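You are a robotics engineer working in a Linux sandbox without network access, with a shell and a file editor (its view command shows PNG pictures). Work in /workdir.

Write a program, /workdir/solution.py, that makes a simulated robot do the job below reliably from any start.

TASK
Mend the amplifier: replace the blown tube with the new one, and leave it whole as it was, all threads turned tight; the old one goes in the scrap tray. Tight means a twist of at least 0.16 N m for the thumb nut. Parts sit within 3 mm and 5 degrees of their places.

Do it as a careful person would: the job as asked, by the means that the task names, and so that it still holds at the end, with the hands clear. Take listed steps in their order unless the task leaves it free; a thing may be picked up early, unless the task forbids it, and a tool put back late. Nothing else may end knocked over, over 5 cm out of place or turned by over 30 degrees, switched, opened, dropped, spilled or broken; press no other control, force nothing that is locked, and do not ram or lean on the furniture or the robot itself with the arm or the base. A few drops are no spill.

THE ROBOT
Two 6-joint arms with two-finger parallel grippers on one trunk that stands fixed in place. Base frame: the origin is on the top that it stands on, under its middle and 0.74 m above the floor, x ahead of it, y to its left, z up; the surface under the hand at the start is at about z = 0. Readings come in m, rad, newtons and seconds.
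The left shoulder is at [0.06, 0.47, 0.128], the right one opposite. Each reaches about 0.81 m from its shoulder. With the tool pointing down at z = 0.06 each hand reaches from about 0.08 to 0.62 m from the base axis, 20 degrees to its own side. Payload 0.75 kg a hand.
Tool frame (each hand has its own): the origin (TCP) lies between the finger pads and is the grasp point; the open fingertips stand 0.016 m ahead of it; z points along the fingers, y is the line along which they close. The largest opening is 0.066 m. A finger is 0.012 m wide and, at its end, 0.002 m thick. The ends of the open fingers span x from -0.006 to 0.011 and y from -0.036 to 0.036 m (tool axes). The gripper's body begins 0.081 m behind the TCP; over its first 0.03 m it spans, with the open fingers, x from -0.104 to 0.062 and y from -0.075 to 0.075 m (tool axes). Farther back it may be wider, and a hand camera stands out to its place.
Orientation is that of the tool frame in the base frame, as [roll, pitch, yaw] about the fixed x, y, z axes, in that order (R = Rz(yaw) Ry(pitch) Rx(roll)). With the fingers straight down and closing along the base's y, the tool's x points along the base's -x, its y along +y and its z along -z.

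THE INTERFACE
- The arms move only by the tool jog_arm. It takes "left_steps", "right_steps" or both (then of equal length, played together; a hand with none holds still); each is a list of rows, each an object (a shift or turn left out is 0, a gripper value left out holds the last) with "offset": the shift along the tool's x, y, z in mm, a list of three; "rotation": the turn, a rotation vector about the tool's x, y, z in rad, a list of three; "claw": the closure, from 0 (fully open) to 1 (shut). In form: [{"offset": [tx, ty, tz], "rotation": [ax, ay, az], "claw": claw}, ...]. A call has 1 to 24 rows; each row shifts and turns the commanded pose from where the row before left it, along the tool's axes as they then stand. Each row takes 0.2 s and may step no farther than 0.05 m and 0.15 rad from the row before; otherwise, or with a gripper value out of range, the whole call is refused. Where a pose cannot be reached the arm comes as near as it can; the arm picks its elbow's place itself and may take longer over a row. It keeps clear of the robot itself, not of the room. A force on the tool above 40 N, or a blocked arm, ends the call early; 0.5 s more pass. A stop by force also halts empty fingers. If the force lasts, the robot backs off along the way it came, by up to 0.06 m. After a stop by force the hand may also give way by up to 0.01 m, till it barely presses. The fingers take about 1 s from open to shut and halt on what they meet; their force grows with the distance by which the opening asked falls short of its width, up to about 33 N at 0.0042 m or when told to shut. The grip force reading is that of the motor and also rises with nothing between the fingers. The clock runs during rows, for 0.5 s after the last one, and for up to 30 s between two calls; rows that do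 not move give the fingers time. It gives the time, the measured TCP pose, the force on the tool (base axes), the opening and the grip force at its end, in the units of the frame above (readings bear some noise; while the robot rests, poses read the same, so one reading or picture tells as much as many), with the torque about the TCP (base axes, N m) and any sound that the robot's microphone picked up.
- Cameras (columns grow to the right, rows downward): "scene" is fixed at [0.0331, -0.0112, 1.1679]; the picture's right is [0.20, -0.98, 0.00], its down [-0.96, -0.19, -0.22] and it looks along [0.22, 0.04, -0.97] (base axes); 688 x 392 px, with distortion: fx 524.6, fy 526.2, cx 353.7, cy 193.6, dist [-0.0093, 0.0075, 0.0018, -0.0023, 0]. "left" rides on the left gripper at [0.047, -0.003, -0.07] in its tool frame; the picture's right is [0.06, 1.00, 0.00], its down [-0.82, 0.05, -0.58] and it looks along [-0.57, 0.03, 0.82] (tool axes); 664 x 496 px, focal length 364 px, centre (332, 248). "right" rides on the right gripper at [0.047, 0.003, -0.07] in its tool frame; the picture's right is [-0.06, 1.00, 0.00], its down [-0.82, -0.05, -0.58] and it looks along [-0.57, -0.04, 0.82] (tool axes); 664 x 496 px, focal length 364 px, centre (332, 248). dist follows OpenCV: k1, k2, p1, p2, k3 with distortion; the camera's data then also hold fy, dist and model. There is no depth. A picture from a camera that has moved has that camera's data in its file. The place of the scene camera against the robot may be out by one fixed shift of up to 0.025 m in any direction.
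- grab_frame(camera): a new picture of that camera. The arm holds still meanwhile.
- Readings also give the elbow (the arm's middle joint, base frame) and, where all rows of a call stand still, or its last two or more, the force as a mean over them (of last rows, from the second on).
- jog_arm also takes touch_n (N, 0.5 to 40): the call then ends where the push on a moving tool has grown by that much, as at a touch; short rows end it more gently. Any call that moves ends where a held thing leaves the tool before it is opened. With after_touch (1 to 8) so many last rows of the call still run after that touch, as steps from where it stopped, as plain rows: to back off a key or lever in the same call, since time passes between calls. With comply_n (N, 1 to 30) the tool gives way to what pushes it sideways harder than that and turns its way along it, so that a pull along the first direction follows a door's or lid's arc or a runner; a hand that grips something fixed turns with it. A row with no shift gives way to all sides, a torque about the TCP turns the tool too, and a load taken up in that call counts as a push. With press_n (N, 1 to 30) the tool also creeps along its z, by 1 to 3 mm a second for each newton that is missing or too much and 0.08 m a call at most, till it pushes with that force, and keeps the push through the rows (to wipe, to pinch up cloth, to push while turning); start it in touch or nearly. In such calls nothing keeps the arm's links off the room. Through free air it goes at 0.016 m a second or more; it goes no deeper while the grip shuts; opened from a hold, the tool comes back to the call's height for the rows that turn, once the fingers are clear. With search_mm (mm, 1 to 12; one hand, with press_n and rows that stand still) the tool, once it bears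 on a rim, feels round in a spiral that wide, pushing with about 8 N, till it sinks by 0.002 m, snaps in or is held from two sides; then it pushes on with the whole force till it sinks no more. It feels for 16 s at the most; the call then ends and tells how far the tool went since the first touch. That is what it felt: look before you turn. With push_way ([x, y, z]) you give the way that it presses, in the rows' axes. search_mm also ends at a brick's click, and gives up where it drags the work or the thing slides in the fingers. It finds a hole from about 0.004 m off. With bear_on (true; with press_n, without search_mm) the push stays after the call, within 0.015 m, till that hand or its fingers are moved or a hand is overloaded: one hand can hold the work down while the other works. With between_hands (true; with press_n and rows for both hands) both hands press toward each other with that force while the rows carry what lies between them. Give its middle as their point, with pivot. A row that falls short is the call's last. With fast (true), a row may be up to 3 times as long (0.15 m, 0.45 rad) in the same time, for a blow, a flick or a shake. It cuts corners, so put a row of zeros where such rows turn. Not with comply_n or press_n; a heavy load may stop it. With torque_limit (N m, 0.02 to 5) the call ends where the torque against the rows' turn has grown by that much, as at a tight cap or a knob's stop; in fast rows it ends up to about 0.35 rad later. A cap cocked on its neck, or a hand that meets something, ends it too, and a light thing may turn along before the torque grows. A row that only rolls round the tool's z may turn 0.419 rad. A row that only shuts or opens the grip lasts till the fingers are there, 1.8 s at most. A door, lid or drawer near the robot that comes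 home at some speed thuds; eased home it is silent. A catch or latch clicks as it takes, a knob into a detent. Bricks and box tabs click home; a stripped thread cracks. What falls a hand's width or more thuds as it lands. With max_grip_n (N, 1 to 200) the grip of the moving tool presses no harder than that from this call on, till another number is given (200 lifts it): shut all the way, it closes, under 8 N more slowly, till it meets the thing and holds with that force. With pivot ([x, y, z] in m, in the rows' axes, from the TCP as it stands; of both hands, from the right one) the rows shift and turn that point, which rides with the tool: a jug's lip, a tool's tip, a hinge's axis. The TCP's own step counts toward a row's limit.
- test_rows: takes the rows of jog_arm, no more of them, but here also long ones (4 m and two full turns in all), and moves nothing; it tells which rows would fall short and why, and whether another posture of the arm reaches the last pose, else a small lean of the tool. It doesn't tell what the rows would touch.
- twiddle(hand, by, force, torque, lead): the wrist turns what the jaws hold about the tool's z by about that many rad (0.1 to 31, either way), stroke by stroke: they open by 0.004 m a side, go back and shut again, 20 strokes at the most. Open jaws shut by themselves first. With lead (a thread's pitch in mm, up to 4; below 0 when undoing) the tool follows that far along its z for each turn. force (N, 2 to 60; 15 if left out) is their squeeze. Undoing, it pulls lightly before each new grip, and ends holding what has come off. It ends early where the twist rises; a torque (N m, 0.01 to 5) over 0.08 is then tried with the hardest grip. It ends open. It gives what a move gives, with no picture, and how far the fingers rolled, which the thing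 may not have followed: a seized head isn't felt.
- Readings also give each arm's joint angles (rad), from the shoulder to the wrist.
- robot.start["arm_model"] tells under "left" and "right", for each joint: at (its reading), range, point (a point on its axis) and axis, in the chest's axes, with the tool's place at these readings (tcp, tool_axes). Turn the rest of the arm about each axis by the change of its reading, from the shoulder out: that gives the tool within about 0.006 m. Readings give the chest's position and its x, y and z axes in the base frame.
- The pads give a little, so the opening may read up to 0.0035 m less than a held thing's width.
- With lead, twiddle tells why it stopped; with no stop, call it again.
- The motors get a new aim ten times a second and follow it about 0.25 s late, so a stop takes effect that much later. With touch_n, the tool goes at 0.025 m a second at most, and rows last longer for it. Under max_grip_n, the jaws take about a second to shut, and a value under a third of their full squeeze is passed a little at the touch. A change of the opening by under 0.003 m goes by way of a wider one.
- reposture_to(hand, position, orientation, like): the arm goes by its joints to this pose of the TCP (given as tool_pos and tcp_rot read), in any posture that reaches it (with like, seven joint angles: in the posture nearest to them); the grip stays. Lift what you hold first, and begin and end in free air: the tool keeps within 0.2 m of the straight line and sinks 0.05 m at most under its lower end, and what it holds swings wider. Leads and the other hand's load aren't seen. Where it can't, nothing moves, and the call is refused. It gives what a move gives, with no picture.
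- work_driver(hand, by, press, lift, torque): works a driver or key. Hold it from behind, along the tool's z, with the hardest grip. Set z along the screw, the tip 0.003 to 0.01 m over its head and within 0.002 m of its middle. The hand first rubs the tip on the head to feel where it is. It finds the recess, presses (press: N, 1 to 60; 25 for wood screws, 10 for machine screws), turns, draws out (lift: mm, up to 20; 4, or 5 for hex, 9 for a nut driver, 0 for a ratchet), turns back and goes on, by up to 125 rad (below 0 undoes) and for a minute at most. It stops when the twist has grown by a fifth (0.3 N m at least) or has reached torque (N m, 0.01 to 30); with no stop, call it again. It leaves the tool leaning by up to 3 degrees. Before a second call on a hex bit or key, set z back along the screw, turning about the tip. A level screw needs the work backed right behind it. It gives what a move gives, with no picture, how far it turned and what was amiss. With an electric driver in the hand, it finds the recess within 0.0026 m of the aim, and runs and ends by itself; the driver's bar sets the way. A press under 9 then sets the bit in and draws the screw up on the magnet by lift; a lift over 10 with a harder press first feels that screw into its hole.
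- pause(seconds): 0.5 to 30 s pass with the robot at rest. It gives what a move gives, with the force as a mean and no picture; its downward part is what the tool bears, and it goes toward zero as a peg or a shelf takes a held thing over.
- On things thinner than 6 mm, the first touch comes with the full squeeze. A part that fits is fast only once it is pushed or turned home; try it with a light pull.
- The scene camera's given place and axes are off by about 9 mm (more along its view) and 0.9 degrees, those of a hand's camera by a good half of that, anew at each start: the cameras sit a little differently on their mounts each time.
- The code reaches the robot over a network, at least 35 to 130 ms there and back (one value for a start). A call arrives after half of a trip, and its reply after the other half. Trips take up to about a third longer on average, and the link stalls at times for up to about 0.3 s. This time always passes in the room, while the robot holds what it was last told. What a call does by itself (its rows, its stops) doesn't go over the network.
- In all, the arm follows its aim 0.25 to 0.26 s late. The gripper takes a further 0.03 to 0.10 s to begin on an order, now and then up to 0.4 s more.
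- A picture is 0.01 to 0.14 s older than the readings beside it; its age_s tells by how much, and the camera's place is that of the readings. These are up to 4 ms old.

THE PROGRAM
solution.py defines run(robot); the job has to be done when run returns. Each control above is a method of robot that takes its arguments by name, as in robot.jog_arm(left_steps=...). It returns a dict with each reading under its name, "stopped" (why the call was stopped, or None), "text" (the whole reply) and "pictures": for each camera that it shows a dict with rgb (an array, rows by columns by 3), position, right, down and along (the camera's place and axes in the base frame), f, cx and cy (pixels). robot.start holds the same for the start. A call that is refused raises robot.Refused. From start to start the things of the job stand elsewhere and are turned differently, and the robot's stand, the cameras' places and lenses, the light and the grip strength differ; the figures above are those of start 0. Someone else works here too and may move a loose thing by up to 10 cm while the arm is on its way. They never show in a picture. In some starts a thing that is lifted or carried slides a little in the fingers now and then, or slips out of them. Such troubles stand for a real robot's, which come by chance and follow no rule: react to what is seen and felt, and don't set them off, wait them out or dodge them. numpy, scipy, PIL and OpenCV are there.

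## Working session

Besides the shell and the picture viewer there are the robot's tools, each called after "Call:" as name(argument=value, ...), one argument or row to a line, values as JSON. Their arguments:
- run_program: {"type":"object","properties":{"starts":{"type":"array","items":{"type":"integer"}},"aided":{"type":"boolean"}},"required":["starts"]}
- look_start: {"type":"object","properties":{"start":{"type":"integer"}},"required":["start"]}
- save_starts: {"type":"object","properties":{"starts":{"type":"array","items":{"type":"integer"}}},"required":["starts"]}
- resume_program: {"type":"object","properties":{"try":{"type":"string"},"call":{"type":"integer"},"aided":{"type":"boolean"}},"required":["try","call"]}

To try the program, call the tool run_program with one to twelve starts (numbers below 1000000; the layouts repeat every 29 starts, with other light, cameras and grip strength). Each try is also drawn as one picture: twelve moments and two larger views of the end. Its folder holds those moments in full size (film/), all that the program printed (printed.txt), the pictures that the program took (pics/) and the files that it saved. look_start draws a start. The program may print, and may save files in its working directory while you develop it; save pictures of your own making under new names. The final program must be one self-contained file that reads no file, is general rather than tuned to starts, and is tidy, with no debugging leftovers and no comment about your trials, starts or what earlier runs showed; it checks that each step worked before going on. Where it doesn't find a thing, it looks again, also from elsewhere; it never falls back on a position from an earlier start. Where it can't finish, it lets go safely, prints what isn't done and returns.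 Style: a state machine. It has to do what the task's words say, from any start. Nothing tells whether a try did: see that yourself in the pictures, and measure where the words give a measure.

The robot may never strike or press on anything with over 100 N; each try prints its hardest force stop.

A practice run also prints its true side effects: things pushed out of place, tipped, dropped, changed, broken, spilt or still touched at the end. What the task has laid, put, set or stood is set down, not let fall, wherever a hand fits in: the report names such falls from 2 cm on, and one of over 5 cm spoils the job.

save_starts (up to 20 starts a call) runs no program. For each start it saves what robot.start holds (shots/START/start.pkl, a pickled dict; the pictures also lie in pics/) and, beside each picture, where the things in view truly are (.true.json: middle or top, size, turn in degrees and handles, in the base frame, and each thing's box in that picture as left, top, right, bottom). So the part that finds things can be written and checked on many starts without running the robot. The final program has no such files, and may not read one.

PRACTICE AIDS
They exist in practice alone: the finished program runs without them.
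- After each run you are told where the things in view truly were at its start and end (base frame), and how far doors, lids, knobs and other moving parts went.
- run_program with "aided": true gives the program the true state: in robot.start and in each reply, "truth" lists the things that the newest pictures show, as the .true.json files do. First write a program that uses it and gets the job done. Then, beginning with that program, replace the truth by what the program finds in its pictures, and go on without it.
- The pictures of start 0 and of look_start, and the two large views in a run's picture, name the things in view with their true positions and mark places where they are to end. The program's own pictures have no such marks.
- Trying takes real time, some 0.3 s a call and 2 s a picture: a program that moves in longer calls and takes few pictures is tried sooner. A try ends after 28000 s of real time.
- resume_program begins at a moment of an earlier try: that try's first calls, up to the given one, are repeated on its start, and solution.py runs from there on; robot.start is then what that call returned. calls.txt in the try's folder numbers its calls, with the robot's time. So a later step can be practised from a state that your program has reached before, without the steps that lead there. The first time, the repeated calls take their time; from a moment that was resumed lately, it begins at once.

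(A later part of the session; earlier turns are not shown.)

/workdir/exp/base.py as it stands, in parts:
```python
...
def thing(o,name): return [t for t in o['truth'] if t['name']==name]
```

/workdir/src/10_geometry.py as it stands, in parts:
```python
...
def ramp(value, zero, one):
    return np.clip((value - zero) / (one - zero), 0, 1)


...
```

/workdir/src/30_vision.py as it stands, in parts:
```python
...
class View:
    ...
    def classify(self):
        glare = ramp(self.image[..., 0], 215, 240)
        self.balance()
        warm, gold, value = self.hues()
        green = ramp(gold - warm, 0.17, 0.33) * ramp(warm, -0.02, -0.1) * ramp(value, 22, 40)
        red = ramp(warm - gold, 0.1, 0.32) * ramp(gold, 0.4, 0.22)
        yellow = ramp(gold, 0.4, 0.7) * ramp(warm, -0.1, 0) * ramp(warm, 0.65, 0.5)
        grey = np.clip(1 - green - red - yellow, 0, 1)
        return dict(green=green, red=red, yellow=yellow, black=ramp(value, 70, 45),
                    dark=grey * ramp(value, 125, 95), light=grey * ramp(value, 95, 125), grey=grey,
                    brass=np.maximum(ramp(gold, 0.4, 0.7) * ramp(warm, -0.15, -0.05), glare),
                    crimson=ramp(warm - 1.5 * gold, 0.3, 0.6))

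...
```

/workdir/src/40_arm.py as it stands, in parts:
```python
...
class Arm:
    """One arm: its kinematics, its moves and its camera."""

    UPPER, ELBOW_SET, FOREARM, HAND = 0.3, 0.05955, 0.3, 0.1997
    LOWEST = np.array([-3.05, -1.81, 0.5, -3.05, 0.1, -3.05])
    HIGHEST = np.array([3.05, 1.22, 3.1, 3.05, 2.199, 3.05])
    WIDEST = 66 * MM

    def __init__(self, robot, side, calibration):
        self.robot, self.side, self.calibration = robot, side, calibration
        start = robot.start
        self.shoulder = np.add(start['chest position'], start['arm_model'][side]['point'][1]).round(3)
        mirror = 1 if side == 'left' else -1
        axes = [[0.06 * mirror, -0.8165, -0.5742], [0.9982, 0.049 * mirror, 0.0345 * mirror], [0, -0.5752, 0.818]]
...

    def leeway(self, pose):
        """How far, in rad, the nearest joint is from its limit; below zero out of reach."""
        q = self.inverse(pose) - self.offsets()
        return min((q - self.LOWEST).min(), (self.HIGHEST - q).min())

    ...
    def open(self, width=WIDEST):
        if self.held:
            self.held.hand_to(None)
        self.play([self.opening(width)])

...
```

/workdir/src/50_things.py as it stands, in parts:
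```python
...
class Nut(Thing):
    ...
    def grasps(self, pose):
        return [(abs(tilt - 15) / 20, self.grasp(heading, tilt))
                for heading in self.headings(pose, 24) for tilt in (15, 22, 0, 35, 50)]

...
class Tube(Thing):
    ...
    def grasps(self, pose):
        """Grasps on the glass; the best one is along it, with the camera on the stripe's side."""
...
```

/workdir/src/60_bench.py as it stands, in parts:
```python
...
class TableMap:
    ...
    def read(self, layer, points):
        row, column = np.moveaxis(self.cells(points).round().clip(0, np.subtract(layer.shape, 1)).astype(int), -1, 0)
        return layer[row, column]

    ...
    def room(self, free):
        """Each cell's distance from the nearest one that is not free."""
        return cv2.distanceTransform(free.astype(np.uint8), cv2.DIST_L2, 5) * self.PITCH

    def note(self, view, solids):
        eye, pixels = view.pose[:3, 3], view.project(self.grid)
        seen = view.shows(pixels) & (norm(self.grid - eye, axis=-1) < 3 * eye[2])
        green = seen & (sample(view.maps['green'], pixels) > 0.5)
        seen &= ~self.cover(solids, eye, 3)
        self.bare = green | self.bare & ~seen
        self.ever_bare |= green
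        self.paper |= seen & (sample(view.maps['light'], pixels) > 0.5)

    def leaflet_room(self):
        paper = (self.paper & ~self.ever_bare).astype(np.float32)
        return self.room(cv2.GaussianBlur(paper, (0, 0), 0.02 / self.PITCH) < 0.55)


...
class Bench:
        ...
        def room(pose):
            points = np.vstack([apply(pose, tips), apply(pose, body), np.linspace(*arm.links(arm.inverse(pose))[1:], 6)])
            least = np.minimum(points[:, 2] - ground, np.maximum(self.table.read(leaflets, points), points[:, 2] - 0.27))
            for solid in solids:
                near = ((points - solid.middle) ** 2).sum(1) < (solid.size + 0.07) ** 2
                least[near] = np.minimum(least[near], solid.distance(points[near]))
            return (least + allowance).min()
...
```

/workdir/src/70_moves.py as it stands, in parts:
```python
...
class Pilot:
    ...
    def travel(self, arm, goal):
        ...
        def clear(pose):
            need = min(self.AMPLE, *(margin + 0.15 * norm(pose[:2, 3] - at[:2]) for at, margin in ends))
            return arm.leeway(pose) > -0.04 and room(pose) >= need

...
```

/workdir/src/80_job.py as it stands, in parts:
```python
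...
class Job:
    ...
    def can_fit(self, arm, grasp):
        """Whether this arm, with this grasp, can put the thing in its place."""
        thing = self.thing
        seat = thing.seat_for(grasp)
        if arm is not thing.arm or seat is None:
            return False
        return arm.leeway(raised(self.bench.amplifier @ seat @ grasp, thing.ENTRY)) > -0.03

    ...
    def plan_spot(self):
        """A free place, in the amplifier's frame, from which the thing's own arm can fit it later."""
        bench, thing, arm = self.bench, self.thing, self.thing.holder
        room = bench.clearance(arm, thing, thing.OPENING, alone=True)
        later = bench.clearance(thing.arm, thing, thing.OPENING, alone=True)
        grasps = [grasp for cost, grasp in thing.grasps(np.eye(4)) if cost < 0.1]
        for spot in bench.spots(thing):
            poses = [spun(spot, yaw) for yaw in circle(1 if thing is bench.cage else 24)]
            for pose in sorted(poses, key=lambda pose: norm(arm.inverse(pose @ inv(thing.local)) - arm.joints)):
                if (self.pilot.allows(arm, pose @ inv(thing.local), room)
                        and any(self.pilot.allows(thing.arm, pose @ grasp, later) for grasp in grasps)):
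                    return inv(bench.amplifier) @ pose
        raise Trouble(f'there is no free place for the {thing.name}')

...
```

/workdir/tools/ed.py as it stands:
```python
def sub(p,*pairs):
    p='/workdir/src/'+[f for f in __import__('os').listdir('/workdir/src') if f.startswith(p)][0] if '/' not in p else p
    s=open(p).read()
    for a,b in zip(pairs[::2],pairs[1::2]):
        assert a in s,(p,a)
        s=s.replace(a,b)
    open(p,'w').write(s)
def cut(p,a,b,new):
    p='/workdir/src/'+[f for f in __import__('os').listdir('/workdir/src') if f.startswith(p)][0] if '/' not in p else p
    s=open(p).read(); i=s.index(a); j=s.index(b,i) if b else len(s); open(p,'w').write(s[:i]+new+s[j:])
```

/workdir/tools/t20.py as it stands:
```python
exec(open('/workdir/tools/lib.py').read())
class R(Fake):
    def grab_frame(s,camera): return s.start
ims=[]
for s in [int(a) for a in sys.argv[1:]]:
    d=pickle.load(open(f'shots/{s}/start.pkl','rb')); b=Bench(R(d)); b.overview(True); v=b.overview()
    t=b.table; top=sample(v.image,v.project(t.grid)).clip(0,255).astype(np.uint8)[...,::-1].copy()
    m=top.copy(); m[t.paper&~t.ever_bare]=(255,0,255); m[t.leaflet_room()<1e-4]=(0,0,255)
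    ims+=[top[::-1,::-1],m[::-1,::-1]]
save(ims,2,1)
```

View /workdir/view/a.png

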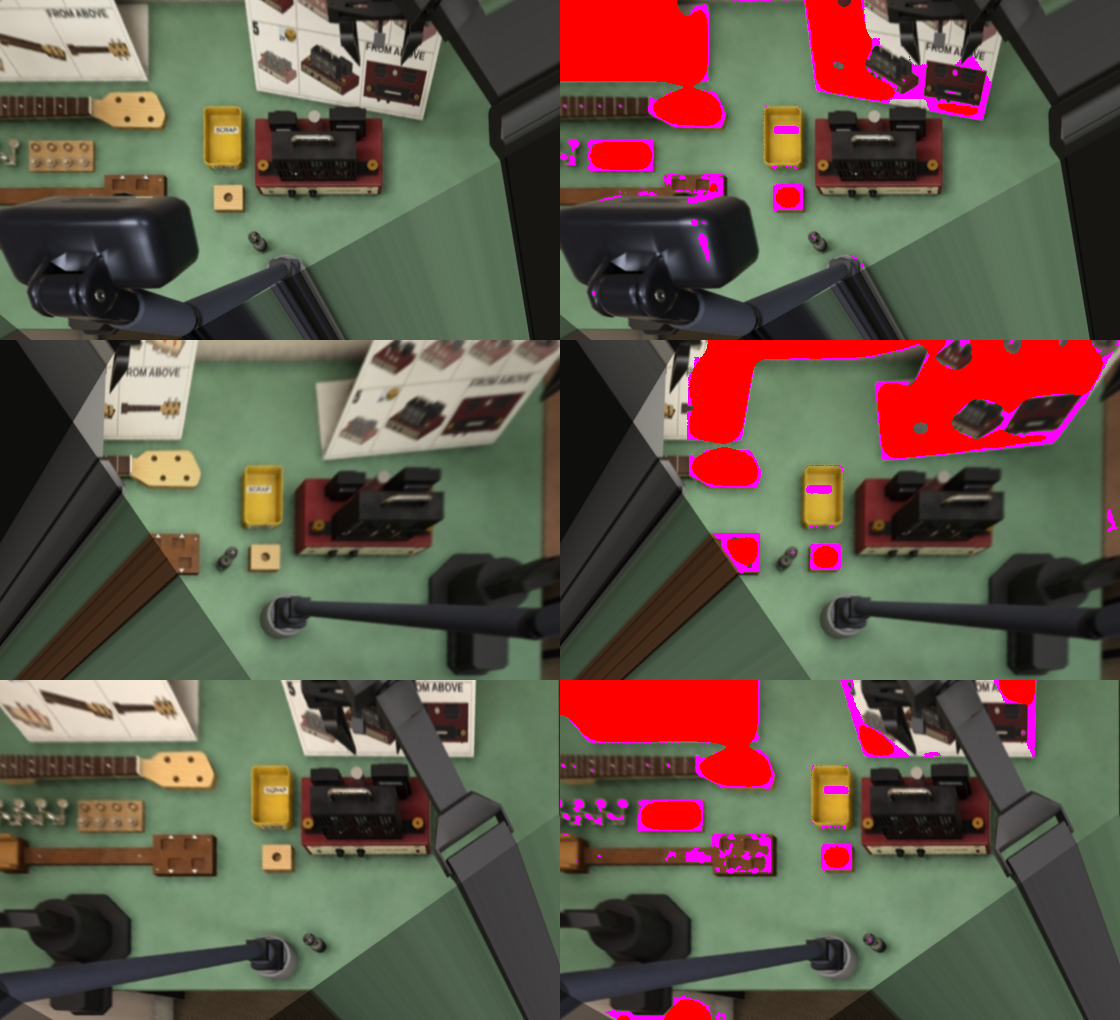

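```bash
cd /workdir; cat > /tmp/e.py <<'EOF'
exec(open('/workdir/tools/ed.py').read())
sub('30',"""                    crimson=ramp(warm - 1.5 * gold, 0.3, 0.6))""","""                    crimson=ramp(warm - 1.5 * gold, 0.3, 0.6),
                    white=grey * ramp(value, 110, 140) * ramp(warm + gold, 0.35, 0.25))""")
sub('60',"view.maps['light'], pixels) > 0.5)","view.maps['white'], pixels) > 0.5)","0.02 / self.PITCH) < 0.55)","0.02 / self.PITCH) < 0.4)")
sub('70',"return arm.leeway(pose) > -0.04 and room(pose) >= need","return arm.leeway(pose, arm.PASSABLE) > -0.04 and room(pose) >= need")
sub('40',"""    HIGHEST = np""","""    PASSABLE = np.array([-3.05, -1.81, 0.38, -3.05, 0.1, -3.05])
    HIGHEST = np""","def leeway(self, pose):","def leeway(self, pose, lowest=LOWEST):","return min((q - self.LOWEST).min(),","return min((q - lowest).min(),")
sub('80',"""        grasps = [grasp for cost, grasp in thing.grasps(np.eye(4)) if cost < 0.1]
""","""        grasps = [grasp for cost, grasp in thing.grasps(np.eye(4)) if cost < 1 and self.can_fit(thing.arm, grasp)]
""")
EOF
python3 /tmp/e.py; python3 tools/t20.py 1 16 5 22; time python3 tools/mock.py
```

```text
The amplifier is mended and the blown tube is in the scrap tray.
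0 >r[165, -190, 124] t0 h90 >r[374, 105, 49] t57 h0 <r[93, 39, 66] t0 h71 calls 212 5s (2, 'survey')
The amplifier is mended and the blown tube is in the scrap tray.
1 >r[120, -160, 124] t0 h90 >r[326, 151, 51] t54 h15 <r[80, 65, 66] t0 h-114 calls 211 5s (2, 'survey')
The amplifier is mended and the blown tube is in the scrap tray.
2 >r[120, -160, 124] t0 h90 >r[326, 151, 51] t54 h15 <l[111, 226, 66] t0 h90 >l[110, 57, 66] t0 h90 <r[110, 57, 66] t0 h90 calls 224 5s (1, 'survey')
The amplifier is mended and the blown tube is in the scrap tray.
3 >r[45, -205, 124] t0 h120 >r[274, 105, 49] t57 h0 <r[68, -143, 66] t15 h-160 >r[94, -130, 66] t15 h-165 <r[97, -129, 66] t0 h15 calls 223 5s (2, 'survey')
The amplifier is mended and the blown tube is in the scrap tray.
4 >r[135, -175, 124] t0 h90 >r[326, 151, 51] t54 h15 <l[91, 54, 20] t32 h90 >l[98, 19, 64] t60 h-69 <r[101, 13, 66] t0 h-75 calls 225 4s (1, 'survey')
The amplifier is mended and the blown tube is in the scrap tray.
5 >l[227, -105, 22] t15 h0 >r[135, -175, 124] t0 h90 >r[374, 5, 49] t57 h-0 <r[29, -109, 66] t0 h-151 calls 215 5s (1, 'survey')
The amplifier is mended and the blown tube is in the scrap tray.
6 >r[120, -160, 124] t0 h90 >r[326, 151, 51] t54 h15 <l[116, 265, 66] t0 h-58 >l[86, 58, 66] t0 h-75 <r[86, 58, 66] t0 h-75 calls 224 5s (1, 'survey')
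The amplifier is mended and the blown tube is in the scrap tray.
7 >r[120, -160, 124] t0 h90 >r[324, 105, 49] t57 h0 <l[299, 205, 66] t0 h85 >l[121, 56, 66] t0 h45 <r[121, 56, 66] t0 h45 calls 226 5s (2, 'survey')
The amplifier is mended and the blown tube is in the scrap tray.
8 >r[105, -175, 124] t0 h90 >r[326, 151, 51] t54 h15 <r[191, 4, 57] t18 h0 >r[146, 10, 66] t15 h24 <r[146, 12, 66] t0 h60 calls 223 5s (1, 'survey')
The amplifier is mended and the blown tube is in the scrap tray.
9 >r[0, -190, 124] t0 h120 >r[226, 151, 51] t54 h15 <l[138, 236, 66] t0 h-66 >l[64, 53, 66] t0 h-105 <r[64, 53, 66] t0 h-105 calls 229 5s (2, 'survey')
10 >r[-30, -220, 124] t0 h60 >r[226, 151, 51] t54 h15 <l[20, 187, 66] t0 h-133 >l[13, 100, 66] t0 h-180 !!pick:the right hand has no free way calls 116 5s (2, 'survey')
The amplifier is mended and the blown tube is in the scrap tray.
11 >l[227, -105, 22] t15 h-0 >r[180, -235, 124] t0 h90 >r[374, 5, 49] t57 h-0 <r[81, -94, 66] t0 h138 calls 215 5s (1, 'survey')
The amplifier is mended and the blown tube is in the scrap tray.
12 >r[15, -190, 124] t0 h60 >r[274, 105, 49] t57 h0 <l[9, 149, 66] t0 h-129 >l[69, 68, 66] t0 h-105 <r[69, 68, 66] t0 h-105 calls 226 5s (2, 'survey')
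13 >r[45, -190, 124] t0 h90 >r[224, 55, 49] t57 h-0 !!scrap:the right hand has no free way calls 100 4s (2, 'scrap')
The amplifier is mended and the blown tube is in the scrap tray.
14 >r[135, -250, 124] t0 h120 >r[326, 151, 51] t54 h15 <r[136, -113, 66] t0 h-138 calls 213 5s (2, 'survey')
The amplifier is mended and the blown tube is in the scrap tray.
15 >r[120, -175, 124] t0 h90 >r[326, 151, 51] t54 h15 <l[138, 221, 66] t0 h32 >l[132, 56, 66] t0 h30 <r[132, 56, 66] t0 h30 calls 224 5s (2, 'survey')
The amplifier is mended and the blown tube is in the scrap tray.
16 >r[15, -190, 124] t0 h60 >r[274, 55, 49] t57 h-0 <l[131, 144, 66] t0 h-106 >l[69, 68, 66] t0 h-105 <r[69, 68, 66] t0 h-105 calls 224 5s (2, 'survey')
The amplifier is mended and the blown tube is in the scrap tray.
17 >r[-30, -220, 124] t0 h60 >r[226, 151, 51] t54 h15 <l[198, 255, 66] t0 h69 >l[66, 61, 66] t0 h45 <r[66, 61, 66] t0 h45 calls 227 5s (2, 'survey')
The amplifier is mended and the blown tube is in the scrap tray.
18 >r[-15, -190, 124] t0 h120 >r[226, 151, 51] t54 h15 <l[116, 264, 19] t32 h20 >l[61, 63, 64] t60 h-36 <r[64, 58, 66] t0 h-120 calls 226 5s (1, 'survey')
The amplifier is mended and the blown tube is in the scrap tray.
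19 >r[150, -250, 124] t0 h120 >r[374, 105, 49] t57 h0 <r[103, -23, 66] t0 h38 calls 210 5s (2, 'survey')
The amplifier is mended and the blown tube is in the scrap tray.
20 >r[135, -205, 124] t0 h90 >r[324, 55, 49] t57 h-0 <r[86, -23, 66] t0 h135 calls 211 5s (2, 'survey')
The amplifier is mended and the blown tube is in the scrap tray.
21 >r[120, -175, 124] t0 h90 >r[326, 151, 51] t54 h15 <l[214, 267, 66] t0 h-15 >l[151, 49, 66] t0 h-45 <r[151, 49, 66] t0 h-45 calls 224 5s (2, 'survey')
The amplifier is mended and the blown tube is in the scrap tray.
22 >r[-30, -235, 124] t0 h60 >r[226, 151, 51] t54 h15 <l[95, 249, 66] t0 h-104 >l[64, 58, 66] t0 h-105 <r[64, 58, 66] t0 h-105 calls 226 5s (1, 'survey')
The amplifier is mended and the blown tube is in the scrap tray.
23 >r[135, -190, 124] t0 h90 >r[324, 55, 49] t57 h-0 <r[120, 33, 66] t0 h174 calls 211 4s (1, 'survey')
The amplifier is mended and the blown tube is in the scrap tray.
24 >r[-30, -220, 124] t0 h60 >r[226, 151, 51] t54 h15 <l[61, 228, 66] t0 h62 >l[66, 62, 66] t0 h60 <r[66, 62, 66] t0 h60 calls 225 5s (2, 'survey')
The amplifier is mended and the blown tube is in the scrap tray.
25 >r[120, -160, 124] t0 h90 >r[326, 151, 51] t54 h15 <l[95, 174, 66] t0 h-160 >l[83, 60, 66] t0 h-180 <r[83, 60, 66] t0 h-180 calls 224 5s (1, 'survey')
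The amplifier is mended and the blown tube is in the scrap tray.
26 >r[90, -175, 124] t0 h90 >r[274, 55, 49] t57 h-0 <l[285, 163, 66] t0 h145 >l[84, 62, 66] t0 h105 <r[84, 62, 66] t0 h105 calls 226 5s (2, 'scrap')
The amplifier is mended and the blown tube is in the scrap tray.
27 >r[120, -160, 124] t0 h90 >r[326, 151, 51] t54 h15 <l[133, 217, 20] t32 h15 >l[92, 43, 64] t60 h-49 <r[93, 41, 66] t0 h165 calls 223 5s (2, 'survey')
The amplifier is mended and the blown tube is in the scrap tray.
28 >r[120, -160, 124] t0 h90 >r[326, 151, 51] t54 h15 <l[37, 163, 66] t0 h-177 >l[88, 60, 66] t0 h-180 <r[88, 60, 66] t0 h-180 calls 224 5s (1, 'survey')
real	2m22.135s
user	2m36.470s
sys	0m3.250s
```

View /workdir/view/a.png

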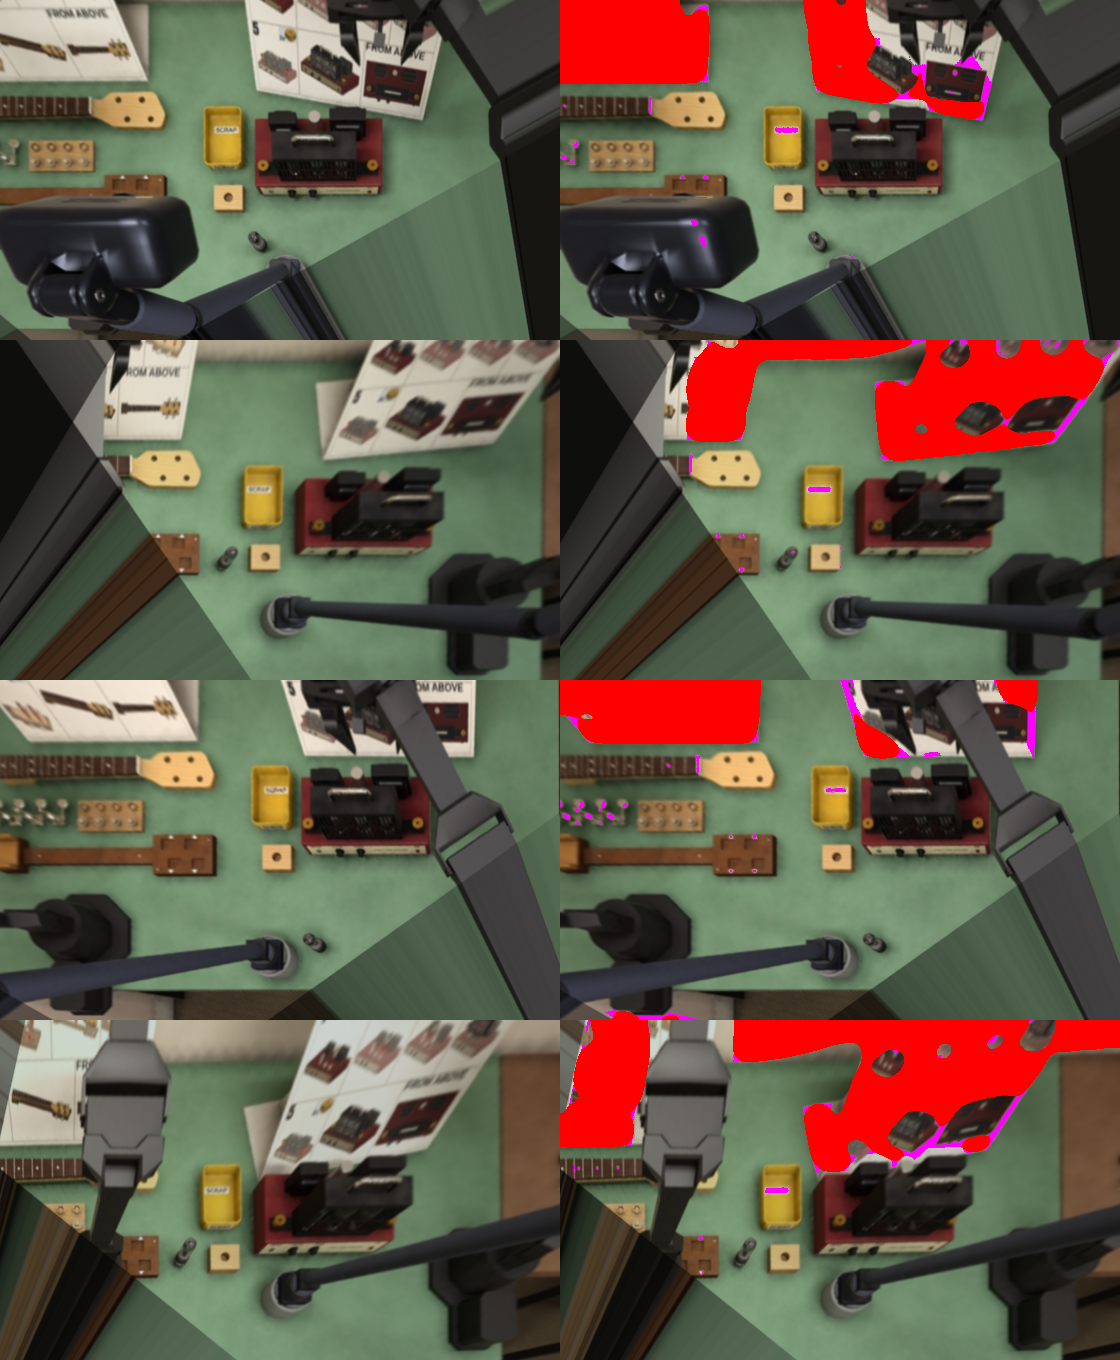

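```bash
cd /workdir; tools/build
```

```text
(no output)
```

Call:
run_program(
  starts=[0,1,2],
  aided=true,
)

```text
start 0: the program ran to its end; ended at 969 s after 434 calls; force stops 0; side effects: none; picture: runs/020_start0/film.png
truly, at the start (base frame, m): tube cage middle [0.297, -0.13, 0.123], turned -90.0 degrees; new tube middle [0.092, 0.037, 0.043], turned -19.0 degrees; thumb nut middle [0.297, -0.004, 0.068], turned -90.0 degrees; thumb nut middle [0.297, -0.256, 0.068], turned -90.0 degrees; scrap tray inside top [0.392, 0.105, 0.004], turned -90.0 degrees; tuner washer middle [0.338, 0.455, 0.016], turned 90.0 degrees; tuner washer middle [0.338, 0.495, 0.016], turned 90.0 degrees; tuner nut middle [0.376, 0.455, 0.012], turned 90.0 degrees; tuner nut middle [0.376, 0.495, 0.012], turned 90.0 degrees; tube amplifier middle [0.331, -0.13, 0.062], turned -90.0 degrees; peg board middle [0.357, 0.515, 0.01], turned -90.0 degrees; bass tuner middle [0.365, 0.637, 0.027], turned -90.0 degrees; bass neck middle [0.467, 0.516, 0.016], turned -90.0 degrees; bass tuner middle [0.365, 0.691, 0.027], turned -90.0 degrees; amplifier leaflet middle [0.624, -0.275, 0.133], turned -89.0 degrees; bass neck leaflet middle [0.641, 0.51, 0.133], turned -90.0 degrees
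truly, at the end (base frame, m): tube cage middle [0.298, -0.129, 0.123], turned -90.0 degrees; thumb nut middle [0.297, -0.004, 0.067], turned -140.0 degrees; thumb nut middle [0.297, -0.256, 0.067], turned -96.0 degrees; blown tube middle [0.386, 0.111, 0.02], turned -91.0 degrees; scrap tray inside top [0.392, 0.105, 0.004], turned -90.0 degrees; tuner washer middle [0.338, 0.455, 0.016], turned 90.0 degrees; tuner washer middle [0.338, 0.495, 0.016], turned 90.0 degrees; peg board middle [0.357, 0.515, 0.01], turned -90.0 degrees; tuner nut middle [0.376, 0.455, 0.012], turned 90.0 degrees; tuner nut middle [0.376, 0.495, 0.012], turned 90.0 degrees; bass tuner middle [0.365, 0.637, 0.027], turned -90.0 degrees; gold pole piece middle [0.299, -0.716, 0.017], turned 90.0 degrees; bass tuner middle [0.365, 0.691, 0.027], turned -90.0 degrees; bass neck middle [0.467, 0.516, 0.016], turned -90.0 degrees; silver pole piece middle [0.335, -0.716, 0.017], turned 90.0 degrees; bass tuner middle [0.365, 0.745, 0.027], turned -90.0 degrees
! 383 the left hand was stopped: stopped in row 19 (left hand): the held thi
The amplifier is mended and the blown tube is in the scrap tray.

start 1: the program ran to its end; ended at 951 s after 445 calls; force stops 0; side effects: none; picture: runs/020_start1/film.png
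truly, at the start (base frame, m): tube cage middle [0.247, -0.08, 0.123], turned -90.0 degrees; rectifier tube middle [0.247, -0.136, 0.102], turned -90.0 degrees; new tube middle [0.081, 0.067, 0.043], turned 156.0 degrees; thumb nut middle [0.247, 0.046, 0.068], turned -90.0 degrees; thumb nut middle [0.247, -0.206, 0.068], turned -90.0 degrees; blown tube middle [0.247, -0.08, 0.102], turned -90.0 degrees; scrap tray inside top [0.342, 0.155, 0.004], turned -90.0 degrees; tuner washer middle [0.288, 0.505, 0.016], turned 90.0 degrees; tube amplifier middle [0.281, -0.08, 0.062], turned -90.0 degrees; tuner nut middle [0.326, 0.505, 0.012], turned 90.0 degrees; tuner washer middle [0.288, 0.545, 0.016], turned 90.0 degrees; tuner nut middle [0.326, 0.545, 0.012], turned 90.0 degrees; peg board middle [0.307, 0.565, 0.01], turned -90.0 degrees; amplifier leaflet middle [0.526, -0.144, 0.133], turned -100.0 degrees; bass neck middle [0.417, 0.566, 0.016], turned -90.0 degrees; bass tuner middle [0.315, 0.687, 0.027], turned -90.0 degrees
truly, at the end (base frame, m): tube cage middle [0.247, -0.081, 0.123], turned -90.0 degrees; rectifier tube middle [0.247, -0.136, 0.102], turned -90.0 degrees; new tube middle [0.247, -0.08, 0.102], turned -90.0 degrees; thumb nut middle [0.247, 0.046, 0.067], turned -136.0 degrees; thumb nut middle [0.247, -0.206, 0.067], turned -98.0 degrees; blown tube middle [0.339, 0.162, 0.02], turned -75.0 degrees; scrap tray inside top [0.342, 0.155, 0.004], turned -90.0 degrees; tuner washer middle [0.288, 0.505, 0.016], turned 90.0 degrees; tuner washer middle [0.288, 0.545, 0.016], turned 90.0 degrees; tuner nut middle [0.326, 0.505, 0.012], turned 90.0 degrees; tuner nut middle [0.326, 0.545, 0.012], turned 90.0 degrees; peg board middle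 [0.307, 0.565, 0.01], turned -90.0 degrees; gold pole piece middle [0.249, -0.666, 0.017], turned 90.0 degrees; silver pole piece middle [0.285, -0.666, 0.017], turned 90.0 degrees; bass neck middle [0.417, 0.566, 0.016], turned -90.0 degrees; bass tuner middle [0.315, 0.687, 0.027], turned -90.0 degrees
! 388 the left thumb nut is not on its stud
! 412 the left thumb nut is not on its stud
The amplifier is mended and the blown tube is in the scrap tray.

start 2: the program ran to its end; ended at 1077 s after 490 calls; force stops 0; side effects: none; picture: runs/020_start2/film.png
truly, at the start (base frame, m): tube cage middle [0.247, -0.08, 0.123], turned -90.0 degrees; rectifier tube middle [0.247, -0.136, 0.102], turned -90.0 degrees; new tube middle [0.111, 0.224, 0.043], turned 0.0 degrees; thumb nut middle [0.247, 0.046, 0.068], turned -90.0 degrees; thumb nut middle [0.247, -0.206, 0.068], turned -90.0 degrees; blown tube middle [0.247, -0.08, 0.102], turned -90.0 degrees; scrap tray inside top [0.342, 0.155, 0.004], turned -90.0 degrees; tube amplifier middle [0.281, -0.08, 0.062], turned -90.0 degrees; tuner washer middle [0.288, 0.505, 0.016], turned 90.0 degrees; tuner nut middle [0.326, 0.505, 0.012], turned 90.0 degrees; tuner washer middle [0.288, 0.545, 0.016], turned 90.0 degrees; tuner nut middle [0.326, 0.545, 0.012], turned 90.0 degrees; peg board middle [0.307, 0.565, 0.01], turned -90.0 degrees; bass neck middle [0.417, 0.566, 0.016], turned -90.0 degrees; amplifier leaflet middle [0.542, -0.081, 0.133], turned -94.0 degrees; bass neck leaflet middle [0.59, 0.56, 0.133], turned -90.0 degrees
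truly, at the end (base frame, m): tube cage middle [0.247, -0.08, 0.123], turned -90.0 degrees; rectifier tube middle [0.247, -0.136, 0.102], turned -90.0 degrees; new tube middle [0.247, -0.08, 0.102], turned -90.0 degrees; thumb nut middle [0.247, 0.046, 0.067], turned 173.0 degrees; thumb nut middle [0.247, -0.206, 0.067], turned -124.0 degrees; blown tube middle [0.331, 0.133, 0.02], turned 13.0 degrees; scrap tray inside top [0.342, 0.155, 0.004], turned -90.0 degrees; tuner washer middle [0.288, 0.505, 0.016], turned 90.0 degrees; tuner washer middle [0.288, 0.545, 0.016], turned 90.0 degrees; tuner nut middle [0.326, 0.505, 0.012], turned 90.0 degrees; tuner nut middle [0.326, 0.545, 0.012], turned 90.0 degrees; peg board middle [0.307, 0.565, 0.01], turned -90.0 degrees; gold pole piece middle [0.249, -0.666, 0.017], turned 90.0 degrees; silver pole piece middle [0.285, -0.666, 0.017], turned 90.0 degrees; bass neck middle [0.417, 0.566, 0.016], turned -90.0 degrees; bass tuner middle [0.315, 0.687, 0.027], turned -90.0 degrees
! 312 the right hand was stopped: stopped in row 19 (right hand): the held t
! 323 the right hand was stopped: stopped in row 15 (right hand): the held t
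! 334 the right hand was stopped: stopped in row 15 (right hand): the held t
! 429 the left hand was stopped: stopped in row 19 (left hand): the held thi
The amplifier is mended and the blown tube is in the scrap tray.
```

```bash
cd /workdir; cp -r src old/src_v2; tools/show runs/020_start0 | grep -v '^#[0-9]* t[0-9]' | grep -v 'align' | cut -c1-190
```

```text
=== #0 survey None
#1   f1 f/overview 0.94 n16 chi1.6
#2   f8 survey/see_fingers 0.99 n89 chi0.8
#10   f12 survey/see_fingers 0.98 n83 chi2.7
#21   locate scrap tray: ok f22 0.69/0.69 n127 of6 [92.3 234.2 1.5][0.0 -0.3] yaw -0.5 d0.0mm 0.0deg 
#21   locate new tube: ok f23 0.80/0.68 n60 of6 [-204.7 167.2 2.1][-0.0 -0.1] yaw 0.0 d0.0mm 0.0deg unmarked TRUE-est[-0.3 -0.2 -2.9] yaw 71 tilt 0
=== #21 undo_nut left thumb nut
#24   locate left thumb nut: ok f30 0.91/0.65 n58 of1 [0.0 125.4 59.2][0.1 0.0] yaw -89.8 d1.0mm 0.2deg TRUE-est[-0.0 0.6 1.3] yaw 0 tilt 0
=== #34 undo_nut left thumb nut
#35   locate left thumb nut: ok f32 0.72/0.47 n48 of1 [-0.0 125.1 62.0][-0.2 0.0] yaw -89.6 d2.9mm 0.4deg TRUE-est[0.0 0.9 1.5] yaw 110 tilt 0
=== #44 lift_nut left thumb nut
#45   locate left thumb nut: ok f34 0.89/0.48 n64 of1 [-0.1 125.5 64.9][0.0 0.1] yaw -89.2 d2.9mm 0.4deg TRUE-est[0.1 0.5 0.6] yaw -69 tilt 0
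#54   gauge left thumb nut: ok f36 1.00/0.83 n49 of1 [0.4 124.6 96.8][-1.2 0.7] yaw -88.6 d1.7mm 1.4deg TRUE-est[-0.5 0.2 0.6] yaw 23 tilt 3
=== #54 set_aside left thumb nut
#59   gauge left thumb nut: ok f39 1.00/0.86 n48 of1 [37.2 124.6 64.6][-0.2 1.0] yaw -90.0 d0.2mm 0.9deg TRUE-est[-0.3 0.3 -0.1] yaw 21 tilt 2
#69   locate left thumb nut: ok f41 0.84/0.72 n54 of1 [40.5 120.7 57.8][0.0 0.0] yaw -90.5 d2.0mm 1.3deg TRUE-est[-0.5 0.3 0.6] yaw 21 tilt 0
=== #69 undo_nut right thumb nut
#73   locate right thumb nut: ok f43 0.79/0.59 n57 of1 [-0.1 -125.8 59.6][0.0 0.1] yaw 89.4 d0.4mm 0.6deg TRUE-est[0.0 -0.2 0.8] yaw 0 tilt 0
=== #84 undo_nut right thumb nut
#85   locate right thumb nut: ok f45 0.96/0.71 n70 of1 [-0.0 -125.9 63.0][0.2 0.1] yaw 90.1 d3.4mm 0.7deg TRUE-est[0.0 -0.1 0.4] yaw 110 tilt 0
=== #93 lift_nut right thumb nut
#94   locate right thumb nut: ok f47 0.94/0.66 n68 of1 [-0.1 -126.0 65.5][-0.0 0.2] yaw 90.7 d2.5mm 0.6deg TRUE-est[0.0 0.0 -0.1] yaw -68 tilt 0
#104   gauge right thumb nut: ok f49 1.00/0.67 n49 of1 [0.1 -126.0 90.0][0.6 -0.3] yaw 90.8 d1.0mm 1.1deg TRUE-est[-0.1 0.1 0.5] yaw 23 tilt 2
=== #104 set_aside right thumb nut
#108   gauge right thumb nut: ok f52 1.00/0.83 n49 of1 [38.3 -125.7 64.4][0.1 -0.6] yaw 90.6 d0.2mm 0.6deg TRUE-est[-0.2 -0.3 0.1] yaw 22 tilt 1
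#116   locate right thumb nut: ok f54 0.93/0.83 n64 of1 [41.4 -125.2 57.6][-0.0 -0.0] yaw 90.5 d0.7mm 0.6deg TRUE-est[-0.4 0.2 0.9] yaw 22 tilt 0
=== #116 pick cage
#120   locate cage: ok f56 0.99/0.86 n80 of1 [0.1 -0.2 58.1][-0.1 -0.0] yaw 0.0 d0.2mm 0.1deg TRUE-est[-0.0 0.0 -0.6] yaw 0 tilt 0
#128   gauge cage: ok f58 1.00/0.76 n28 of1 [-1.5 -1.4 164.6][-0.6 -0.3] yaw 0.4 d1.4mm 0.5deg TRUE-est[-0.2 -0.3 -0.1] yaw 0 tilt 0
=== #128 set_aside cage
#133   gauge cage: ok f61 1.00/0.85 n45 of1 [-136.2 -62.7 6.5][-0.0 -0.1] yaw 0.3 d0.1mm 0.1deg TRUE-est[-1.7 2.6 1.0] yaw 1 tilt 0
#143   locate cage: ok f63 1.00/0.91 n90 of1 [-135.2 -61.3 -2.0][-0.2 -0.0] yaw 0.2 d2.2mm 0.7deg TRUE-est[-0.8 2.0 1.5] yaw 0 tilt 0
=== #143 pick blown tube
#146   locate blown tube: ok f65 0.89/0.64 n66 of1 [-0.1 0.4 60.5][0.3 0.1] yaw 1.5 d1.5mm 1.6deg TRUE-est[0.0 -0.2 -2.2] yaw 0 tilt 0
#152   gauge blown tube: ok f67 0.78/0.45 n50 of1 [-2.4 -2.5 85.6][-0.2 0.4] yaw -0.5 d0.7mm 2.1deg TRUE-est[0.0 0.4 -2.4] yaw 0 tilt 0
=== #152 scrap blown tube
#153   locate scrap tray: ok f69 1.00/0.83 n41 of1 [93.7 233.6 1.4][-0.1 0.1] yaw -0.3 d1.6mm 0.4deg TRUE-est[1.3 1.4 -1.2] yaw 0 tilt 0
#153   locate new tube: ok f70 0.86/0.67 n19 of1 [-204.6 166.0 2.2][0.1 0.0] yaw -0.0 d1.2mm 0.1deg unmarked TRUE-est[-0.4 1.1 -2.9] yaw 71 tilt 0
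#159   locate scrap tray: ok f72 0.83/0.73 n53 of1 [93.0 234.9 -0.2][-0.1 0.2] yaw -0.0 d2.2mm 0.3deg TRUE-est[1.9 0.0 0.4] yaw 0 tilt 0
#160   gauge blown tube: ok f74 0.72/0.19 n53 of1 [133.5 231.4 72.6][-0.4 -61.7] yaw -2.8 d0.8mm 0.9deg TRUE-est[0.0 0.4 1.6] yaw -1 tilt 61
#175   locate blown tube: ok f76 0.65/0.49 n35 of1 [128.1 236.8 12.3][-14.9 -69.6] yaw -12.2 d3.1mm 16.1deg TRUE-est[1.3 -4.5 -6.4] yaw -1 tilt 92
=== #175 find new tube
#177   locate new tube: ok f78 0.58/0.40 n22 of1 [-201.7 167.8 2.0][-0.0 -0.1] yaw -0.1 d3.5mm 0.2deg unmarked TRUE-est[-3.2 -0.8 -2.7] yaw 71 tilt 0
#180   locate new tube: ok f80 0.53/0.44 n48 of1 [-205.4 165.5 0.6][0.2 -0.3] yaw 70.4 d4.6mm 70.5deg TRUE-est[0.6 1.6 -1.3] yaw 71 tilt 0
=== #180 pick new tube
#184   locate new tube: ok f82 0.60/0.44 n43 of1 [-205.0 163.3 0.7][0.4 -0.3] yaw 71.4 d2.2mm 1.0deg TRUE-est[0.2 3.9 -1.5] yaw 71 tilt 0
#192   gauge new tube: ok f84 0.63/0.63 n46 of1 [-203.4 161.8 23.4][-1.4 -1.6] yaw 70.6 d2.1mm 1.9deg TRUE-est[-1.3 2.1 -0.2] yaw 71 tilt 2
=== #192 plug_in new tube
#194   gauge new tube: ok f86 0.61/0.31 n43 of1 [-2.1 -2.8 106.0][0.2 0.3] yaw 0.1 d0.8mm 0.5deg TRUE-est[0.9 -0.1 -2.7] yaw 0 tilt 1
#199   gauge new tube: ok f88 0.63/0.41 n43 of1 [-0.3 0.7 75.4][0.5 -0.1] yaw 0.0 d0.5mm 0.3deg TRUE-est[0.4 0.7 -3.2] yaw 0 tilt 1
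#201   gauge new tube: ok f90 0.62/0.42 n43 of1 [0.5 2.1 72.6][1.5 -1.2] yaw -0.5 d0.2mm 0.1deg TRUE-est[1.4 0.1 -3.3] yaw 0 tilt 2
=== #202 plug_in new tube
#204   gauge new tube: ok f92 0.60/0.33 n44 of1 [-4.1 2.7 103.7][-0.0 0.5] yaw -0.1 d0.6mm 0.2deg TRUE-est[0.6 0.2 -2.5] yaw 0 tilt 0
#207   gauge new tube: ok f94 0.68/0.41 n46 of1 [-1.4 0.2 75.9][-0.0 0.1] yaw 0.4 d0.5mm 0.3deg TRUE-est[0.3 -0.2 -3.6] yaw 0 tilt 0
#210   gauge new tube: ok f96 0.65/0.42 n44 of1 [0.1 1.0 75.1][0.3 -0.1] yaw -0.2 d0.0mm 0.1deg TRUE-est[1.0 0.2 -2.8] yaw 0 tilt 1
#212   gauge new tube: ok f98 0.65/0.44 n44 of1 [-0.7 -0.2 75.0][0.1 0.1] yaw 0.5 d0.0mm 0.3deg TRUE-est[0.6 0.2 -3.7] yaw 0 tilt 0
#214   gauge new tube: ok f100 0.62/0.41 n42 of1 [-0.4 -0.5 61.3][-0.6 -0.4] yaw -0.4 d0.4mm 0.3deg TRUE-est[0.8 0.1 -3.0] yaw 0 tilt 0
#217   locate new tube: ok f102 0.74/0.52 n58 of1 [0.1 -0.2 60.0][-0.2 -0.6] yaw -0.2 d1.5mm 0.4deg TRUE-est[0.4 0.0 -1.7] yaw 0 tilt 0
=== #217 pick cage
#220   locate cage: ok f104 1.00/0.91 n88 of1 [-135.0 -61.4 -1.9][-0.3 -0.0] yaw 0.3 d0.2mm 0.1deg TRUE-est[-1.0 2.0 1.4] yaw 0 tilt 0
#227   gauge cage: ok f106 1.00/0.85 n45 of1 [-134.2 -60.1 28.8][0.2 -0.4] yaw 0.1 d0.7mm 0.3deg TRUE-est[-0.3 -0.7 0.7] yaw 0 tilt 0
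=== #227 fit_cage cage
#235   gauge cage: ok f110 0.97/0.83 n71 of1 [-0.7 -2.9 158.0][-0.3 -0.0] yaw -0.3 d0.6mm 0.1deg TRUE-est[-0.3 0.5 -0.5] yaw 0 tilt 0
#238   gauge cage: ok f113 0.99/0.84 n73 of1 [-0.8 -1.6 160.1][-0.1 -0.2] yaw 0.2 d0.3mm 0.2deg TRUE-est[-0.0 0.4 -0.6] yaw 0 tilt 0
#241   gauge cage: ok f116 0.89/0.88 n85 of1 [0.2 1.2 73.4][0.0 0.0] yaw -0.2 d0.3mm 0.3deg TRUE-est[-0.2 -0.1 0.1] yaw 0 tilt 1
#244   gauge cage: ok f119 0.86/0.85 n83 of1 [-1.1 -0.2 72.7][-0.1 0.2] yaw 0.1 d0.2mm 0.1deg TRUE-est[0.9 0.1 -0.2] yaw 0 tilt 1
#250   gauge cage: ok f122 0.89/0.87 n85 of1 [0.2 1.4 74.1][0.3 -0.0] yaw -0.1 d0.0mm 0.1deg TRUE-est[-0.2 -0.1 -0.6] yaw 0 tilt 1
#254   gauge cage: ok f125 0.89/0.89 n86 of1 [-0.3 -0.0 73.7][-0.0 -0.1] yaw 0.2 d0.1mm 0.1deg TRUE-est[0.4 -0.0 -0.2] yaw 0 tilt 0
#266   gauge cage: ok f128 0.97/0.74 n100 of1 [0.5 0.3 58.8][-0.3 -0.2] yaw -0.1 d2.1mm 0.8deg TRUE-est[0.6 0.4 -0.3] yaw 0 tilt 0
#269   locate cage: ok f130 1.00/0.88 n80 of1 [0.5 0.4 58.6][-0.1 -0.1] yaw -0.1 d0.2mm 0.1deg TRUE-est[0.7 0.4 -1.1] yaw 0 tilt 0
=== #269 pick right thumb nut
#274   locate right thumb nut: ok f132 0.93/0.81 n65 of1 [41.2 -125.0 57.6][-0.0 -0.0] yaw 91.1 d0.3mm 0.6deg TRUE-est[-0.2 0.0 0.9] yaw 22 tilt 0
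#281   gauge right thumb nut: ok f134 1.00/0.85 n47 of1 [41.1 -126.2 84.1][-0.3 0.4] yaw 90.6 d0.4mm 0.1deg TRUE-est[-0.2 -0.9 0.4] yaw 22 tilt 1
=== #281 start_nut right thumb nut
#283   gauge right thumb nut: ok f136 1.00/0.61 n47 of1 [2.1 -126.1 91.5][-0.4 -0.0] yaw 89.9 d0.3mm 0.4deg TRUE-est[-0.1 0.0 0.0] yaw 21 tilt 0
#285   gauge right thumb nut: ok f138 0.74/0.42 n35 of1 [-0.5 -126.0 75.8][0.4 -0.1] yaw 90.1 d0.2mm 0.2deg TRUE-est[0.5 0.1 -0.3] yaw 22 tilt 1
#293   gauge right thumb nut: ok f140 0.89/0.44 n42 of1 [-0.1 -125.9 66.0][-0.1 0.2] yaw 89.6 d0.4mm 0.4deg TRUE-est[0.1 -0.1 0.4] yaw 21 tilt 0
=== #296 wind_nut right thumb nut
#297   locate right thumb nut: ok f142 0.90/0.60 n65 of1 [-0.1 -126.0 65.9][-0.1 0.1] yaw 90.0 d0.2mm 0.4deg TRUE-est[0.1 -0.0 -0.4] yaw -66 tilt 0
=== #304 wind_nut right thumb nut
#305   locate right thumb nut: ok f144 0.92/0.64 n68 of1 [-0.0 -126.2 63.7][-0.1 0.2] yaw 89.9 d2.2mm 0.1deg TRUE-est[0.0 0.2 -0.2] yaw 114 tilt 0
=== #313 wind_nut right thumb nut
#314   locate right thumb nut: ok f146 0.78/0.61 n58 of1 [-0.0 -126.1 61.1][-0.1 0.1] yaw 90.2 d2.6mm 0.4deg TRUE-est[0.0 0.1 -0.6] yaw -66 tilt 0
=== #320 tighten_nut right thumb nut
#321   locate right thumb nut: ok f148 0.86/0.59 n64 of1 [0.0 -126.1 60.3][-0.1 0.2] yaw 90.4 d0.8mm 0.2deg TRUE-est[-0.1 0.1 -0.9] yaw -3 tilt 0
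#329   locate right thumb nut: ok f150 0.78/0.69 n56 of1 [-0.3 -125.7 59.7][-0.1 -0.0] yaw 90.5 d0.8mm 0.2deg TRUE-est[0.3 -0.4 -0.2] yaw -6 tilt 0
=== #329 pick left thumb nut
#333   locate left thumb nut: ok f152 0.87/0.74 n62 of1 [40.8 120.2 57.4][-0.0 0.1] yaw -89.9 d0.7mm 0.7deg TRUE-est[-0.8 0.8 1.1] yaw 21 tilt 0
#342   gauge left thumb nut: ok f154 1.00/0.77 n31 of1 [38.2 123.8 76.4][1.7 -0.1] yaw -91.6 d0.6mm 0.3deg TRUE-est[-0.2 0.4 0.1] yaw 19 tilt 2
=== #342 start_nut left thumb nut
#344   gauge left thumb nut: ok f156 1.00/0.84 n50 of1 [-0.6 126.9 92.8][0.4 -0.2] yaw -121.0 d0.2mm 0.3deg TRUE-est[-0.4 0.2 -0.3] yaw -10 tilt 0
#349   gauge left thumb nut: ok f158 1.00/0.44 n50 of1 [-0.0 125.2 75.5][-0.9 -0.0] yaw -120.6 d0.5mm 0.7deg TRUE-est[0.0 0.7 1.0] yaw -10 tilt 0
#358   gauge left thumb nut: ok f160 0.60/0.36 n30 of1 [0.1 125.0 65.3][-0.7 0.2] yaw -120.5 d0.5mm 0.4deg TRUE-est[-0.1 0.9 0.2] yaw -20 tilt 0
=== #361 wind_nut left thumb nut
#362   locate left thumb nut: ok f162 0.81/0.49 n57 of1 [0.0 125.5 65.4][0.0 0.2] yaw -120.9 d0.6mm 0.9deg TRUE-est[-0.0 0.5 0.0] yaw 249 tilt 0
=== #369 wind_nut left thumb nut
#370   locate left thumb nut: ok f164 0.69/0.42 n50 of1 [-0.0 125.8 63.2][0.3 0.3] yaw -121.3 d2.3mm 0.5deg TRUE-est[-0.0 0.2 0.3] yaw 68 tilt 0
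=== #378 wind_nut left thumb nut
#379   locate left thumb nut: ok f166 0.74/0.41 n53 of1 [-0.2 125.4 60.2][0.2 0.2] yaw -121.4 d3.0mm 0.2deg TRUE-est[0.2 0.6 0.3] yaw 249 tilt 0
!!! TROUBLE the left hand was stopped: stopped in row 19 (left hand): the held thing left the tool
=== #383 recover left thumb nut
=== #387 wind_nut left thumb nut
#390   locate left thumb nut: ok f169 0.90/0.54 n63 of1 [0.1 125.4 59.5][-0.0 0.0] yaw -121.1 d0.7mm 0.4deg TRUE-est[-0.1 0.6 -0.1] yaw -39 tilt 0
=== #397 wind_nut left thumb nut
#398   locate left thumb nut: ok f171 0.61/0.44 n44 of1 [-0.1 125.3 59.5][0.0 0.0] yaw -121.6 d0.2mm 0.5deg TRUE-est[0.1 0.7 -0.0] yaw -43 tilt 0
=== #405 wind_nut left thumb nut
#406   locate left thumb nut: ok f173 0.57/0.40 n41 of1 [-0.1 125.1 59.1][0.1 0.1] yaw -122.1 d0.4mm 0.5deg TRUE-est[0.1 0.9 0.4] yaw -46 tilt 0
=== #413 wind_nut left thumb nut
#414   locate left thumb nut: ok f175 0.62/0.44 n45 of1 [-0.2 125.3 59.4][0.1 0.3] yaw -121.9 d0.3mm 0.2deg TRUE-est[0.1 0.7 0.1] yaw -47 tilt 0
=== #421 wind_nut left thumb nut
#422   locate left thumb nut: ok f177 0.61/0.41 n44 of1 [-0.2 125.3 59.5][0.1 0.0] yaw -121.7 d0.1mm 0.4deg TRUE-est[0.2 0.7 0.0] yaw -48 tilt 0
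=== #425 tighten_nut left thumb nut
#426   locate left thumb nut: ok f179 0.61/0.41 n44 of1 [-0.2 125.3 59.4][0.1 0.0] yaw -121.9 d0.1mm 0.2deg TRUE-est[0.1 0.8 0.0] yaw -48 tilt 0
#433   locate left thumb nut: ok f181 0.90/0.61 n63 of1 [0.0 125.3 59.5][0.0 0.0] yaw -121.5 d0.2mm 0.4deg TRUE-est[-0.0 0.7 -0.1] yaw -50 tilt 0
=== #433 finish left thumb nut
```

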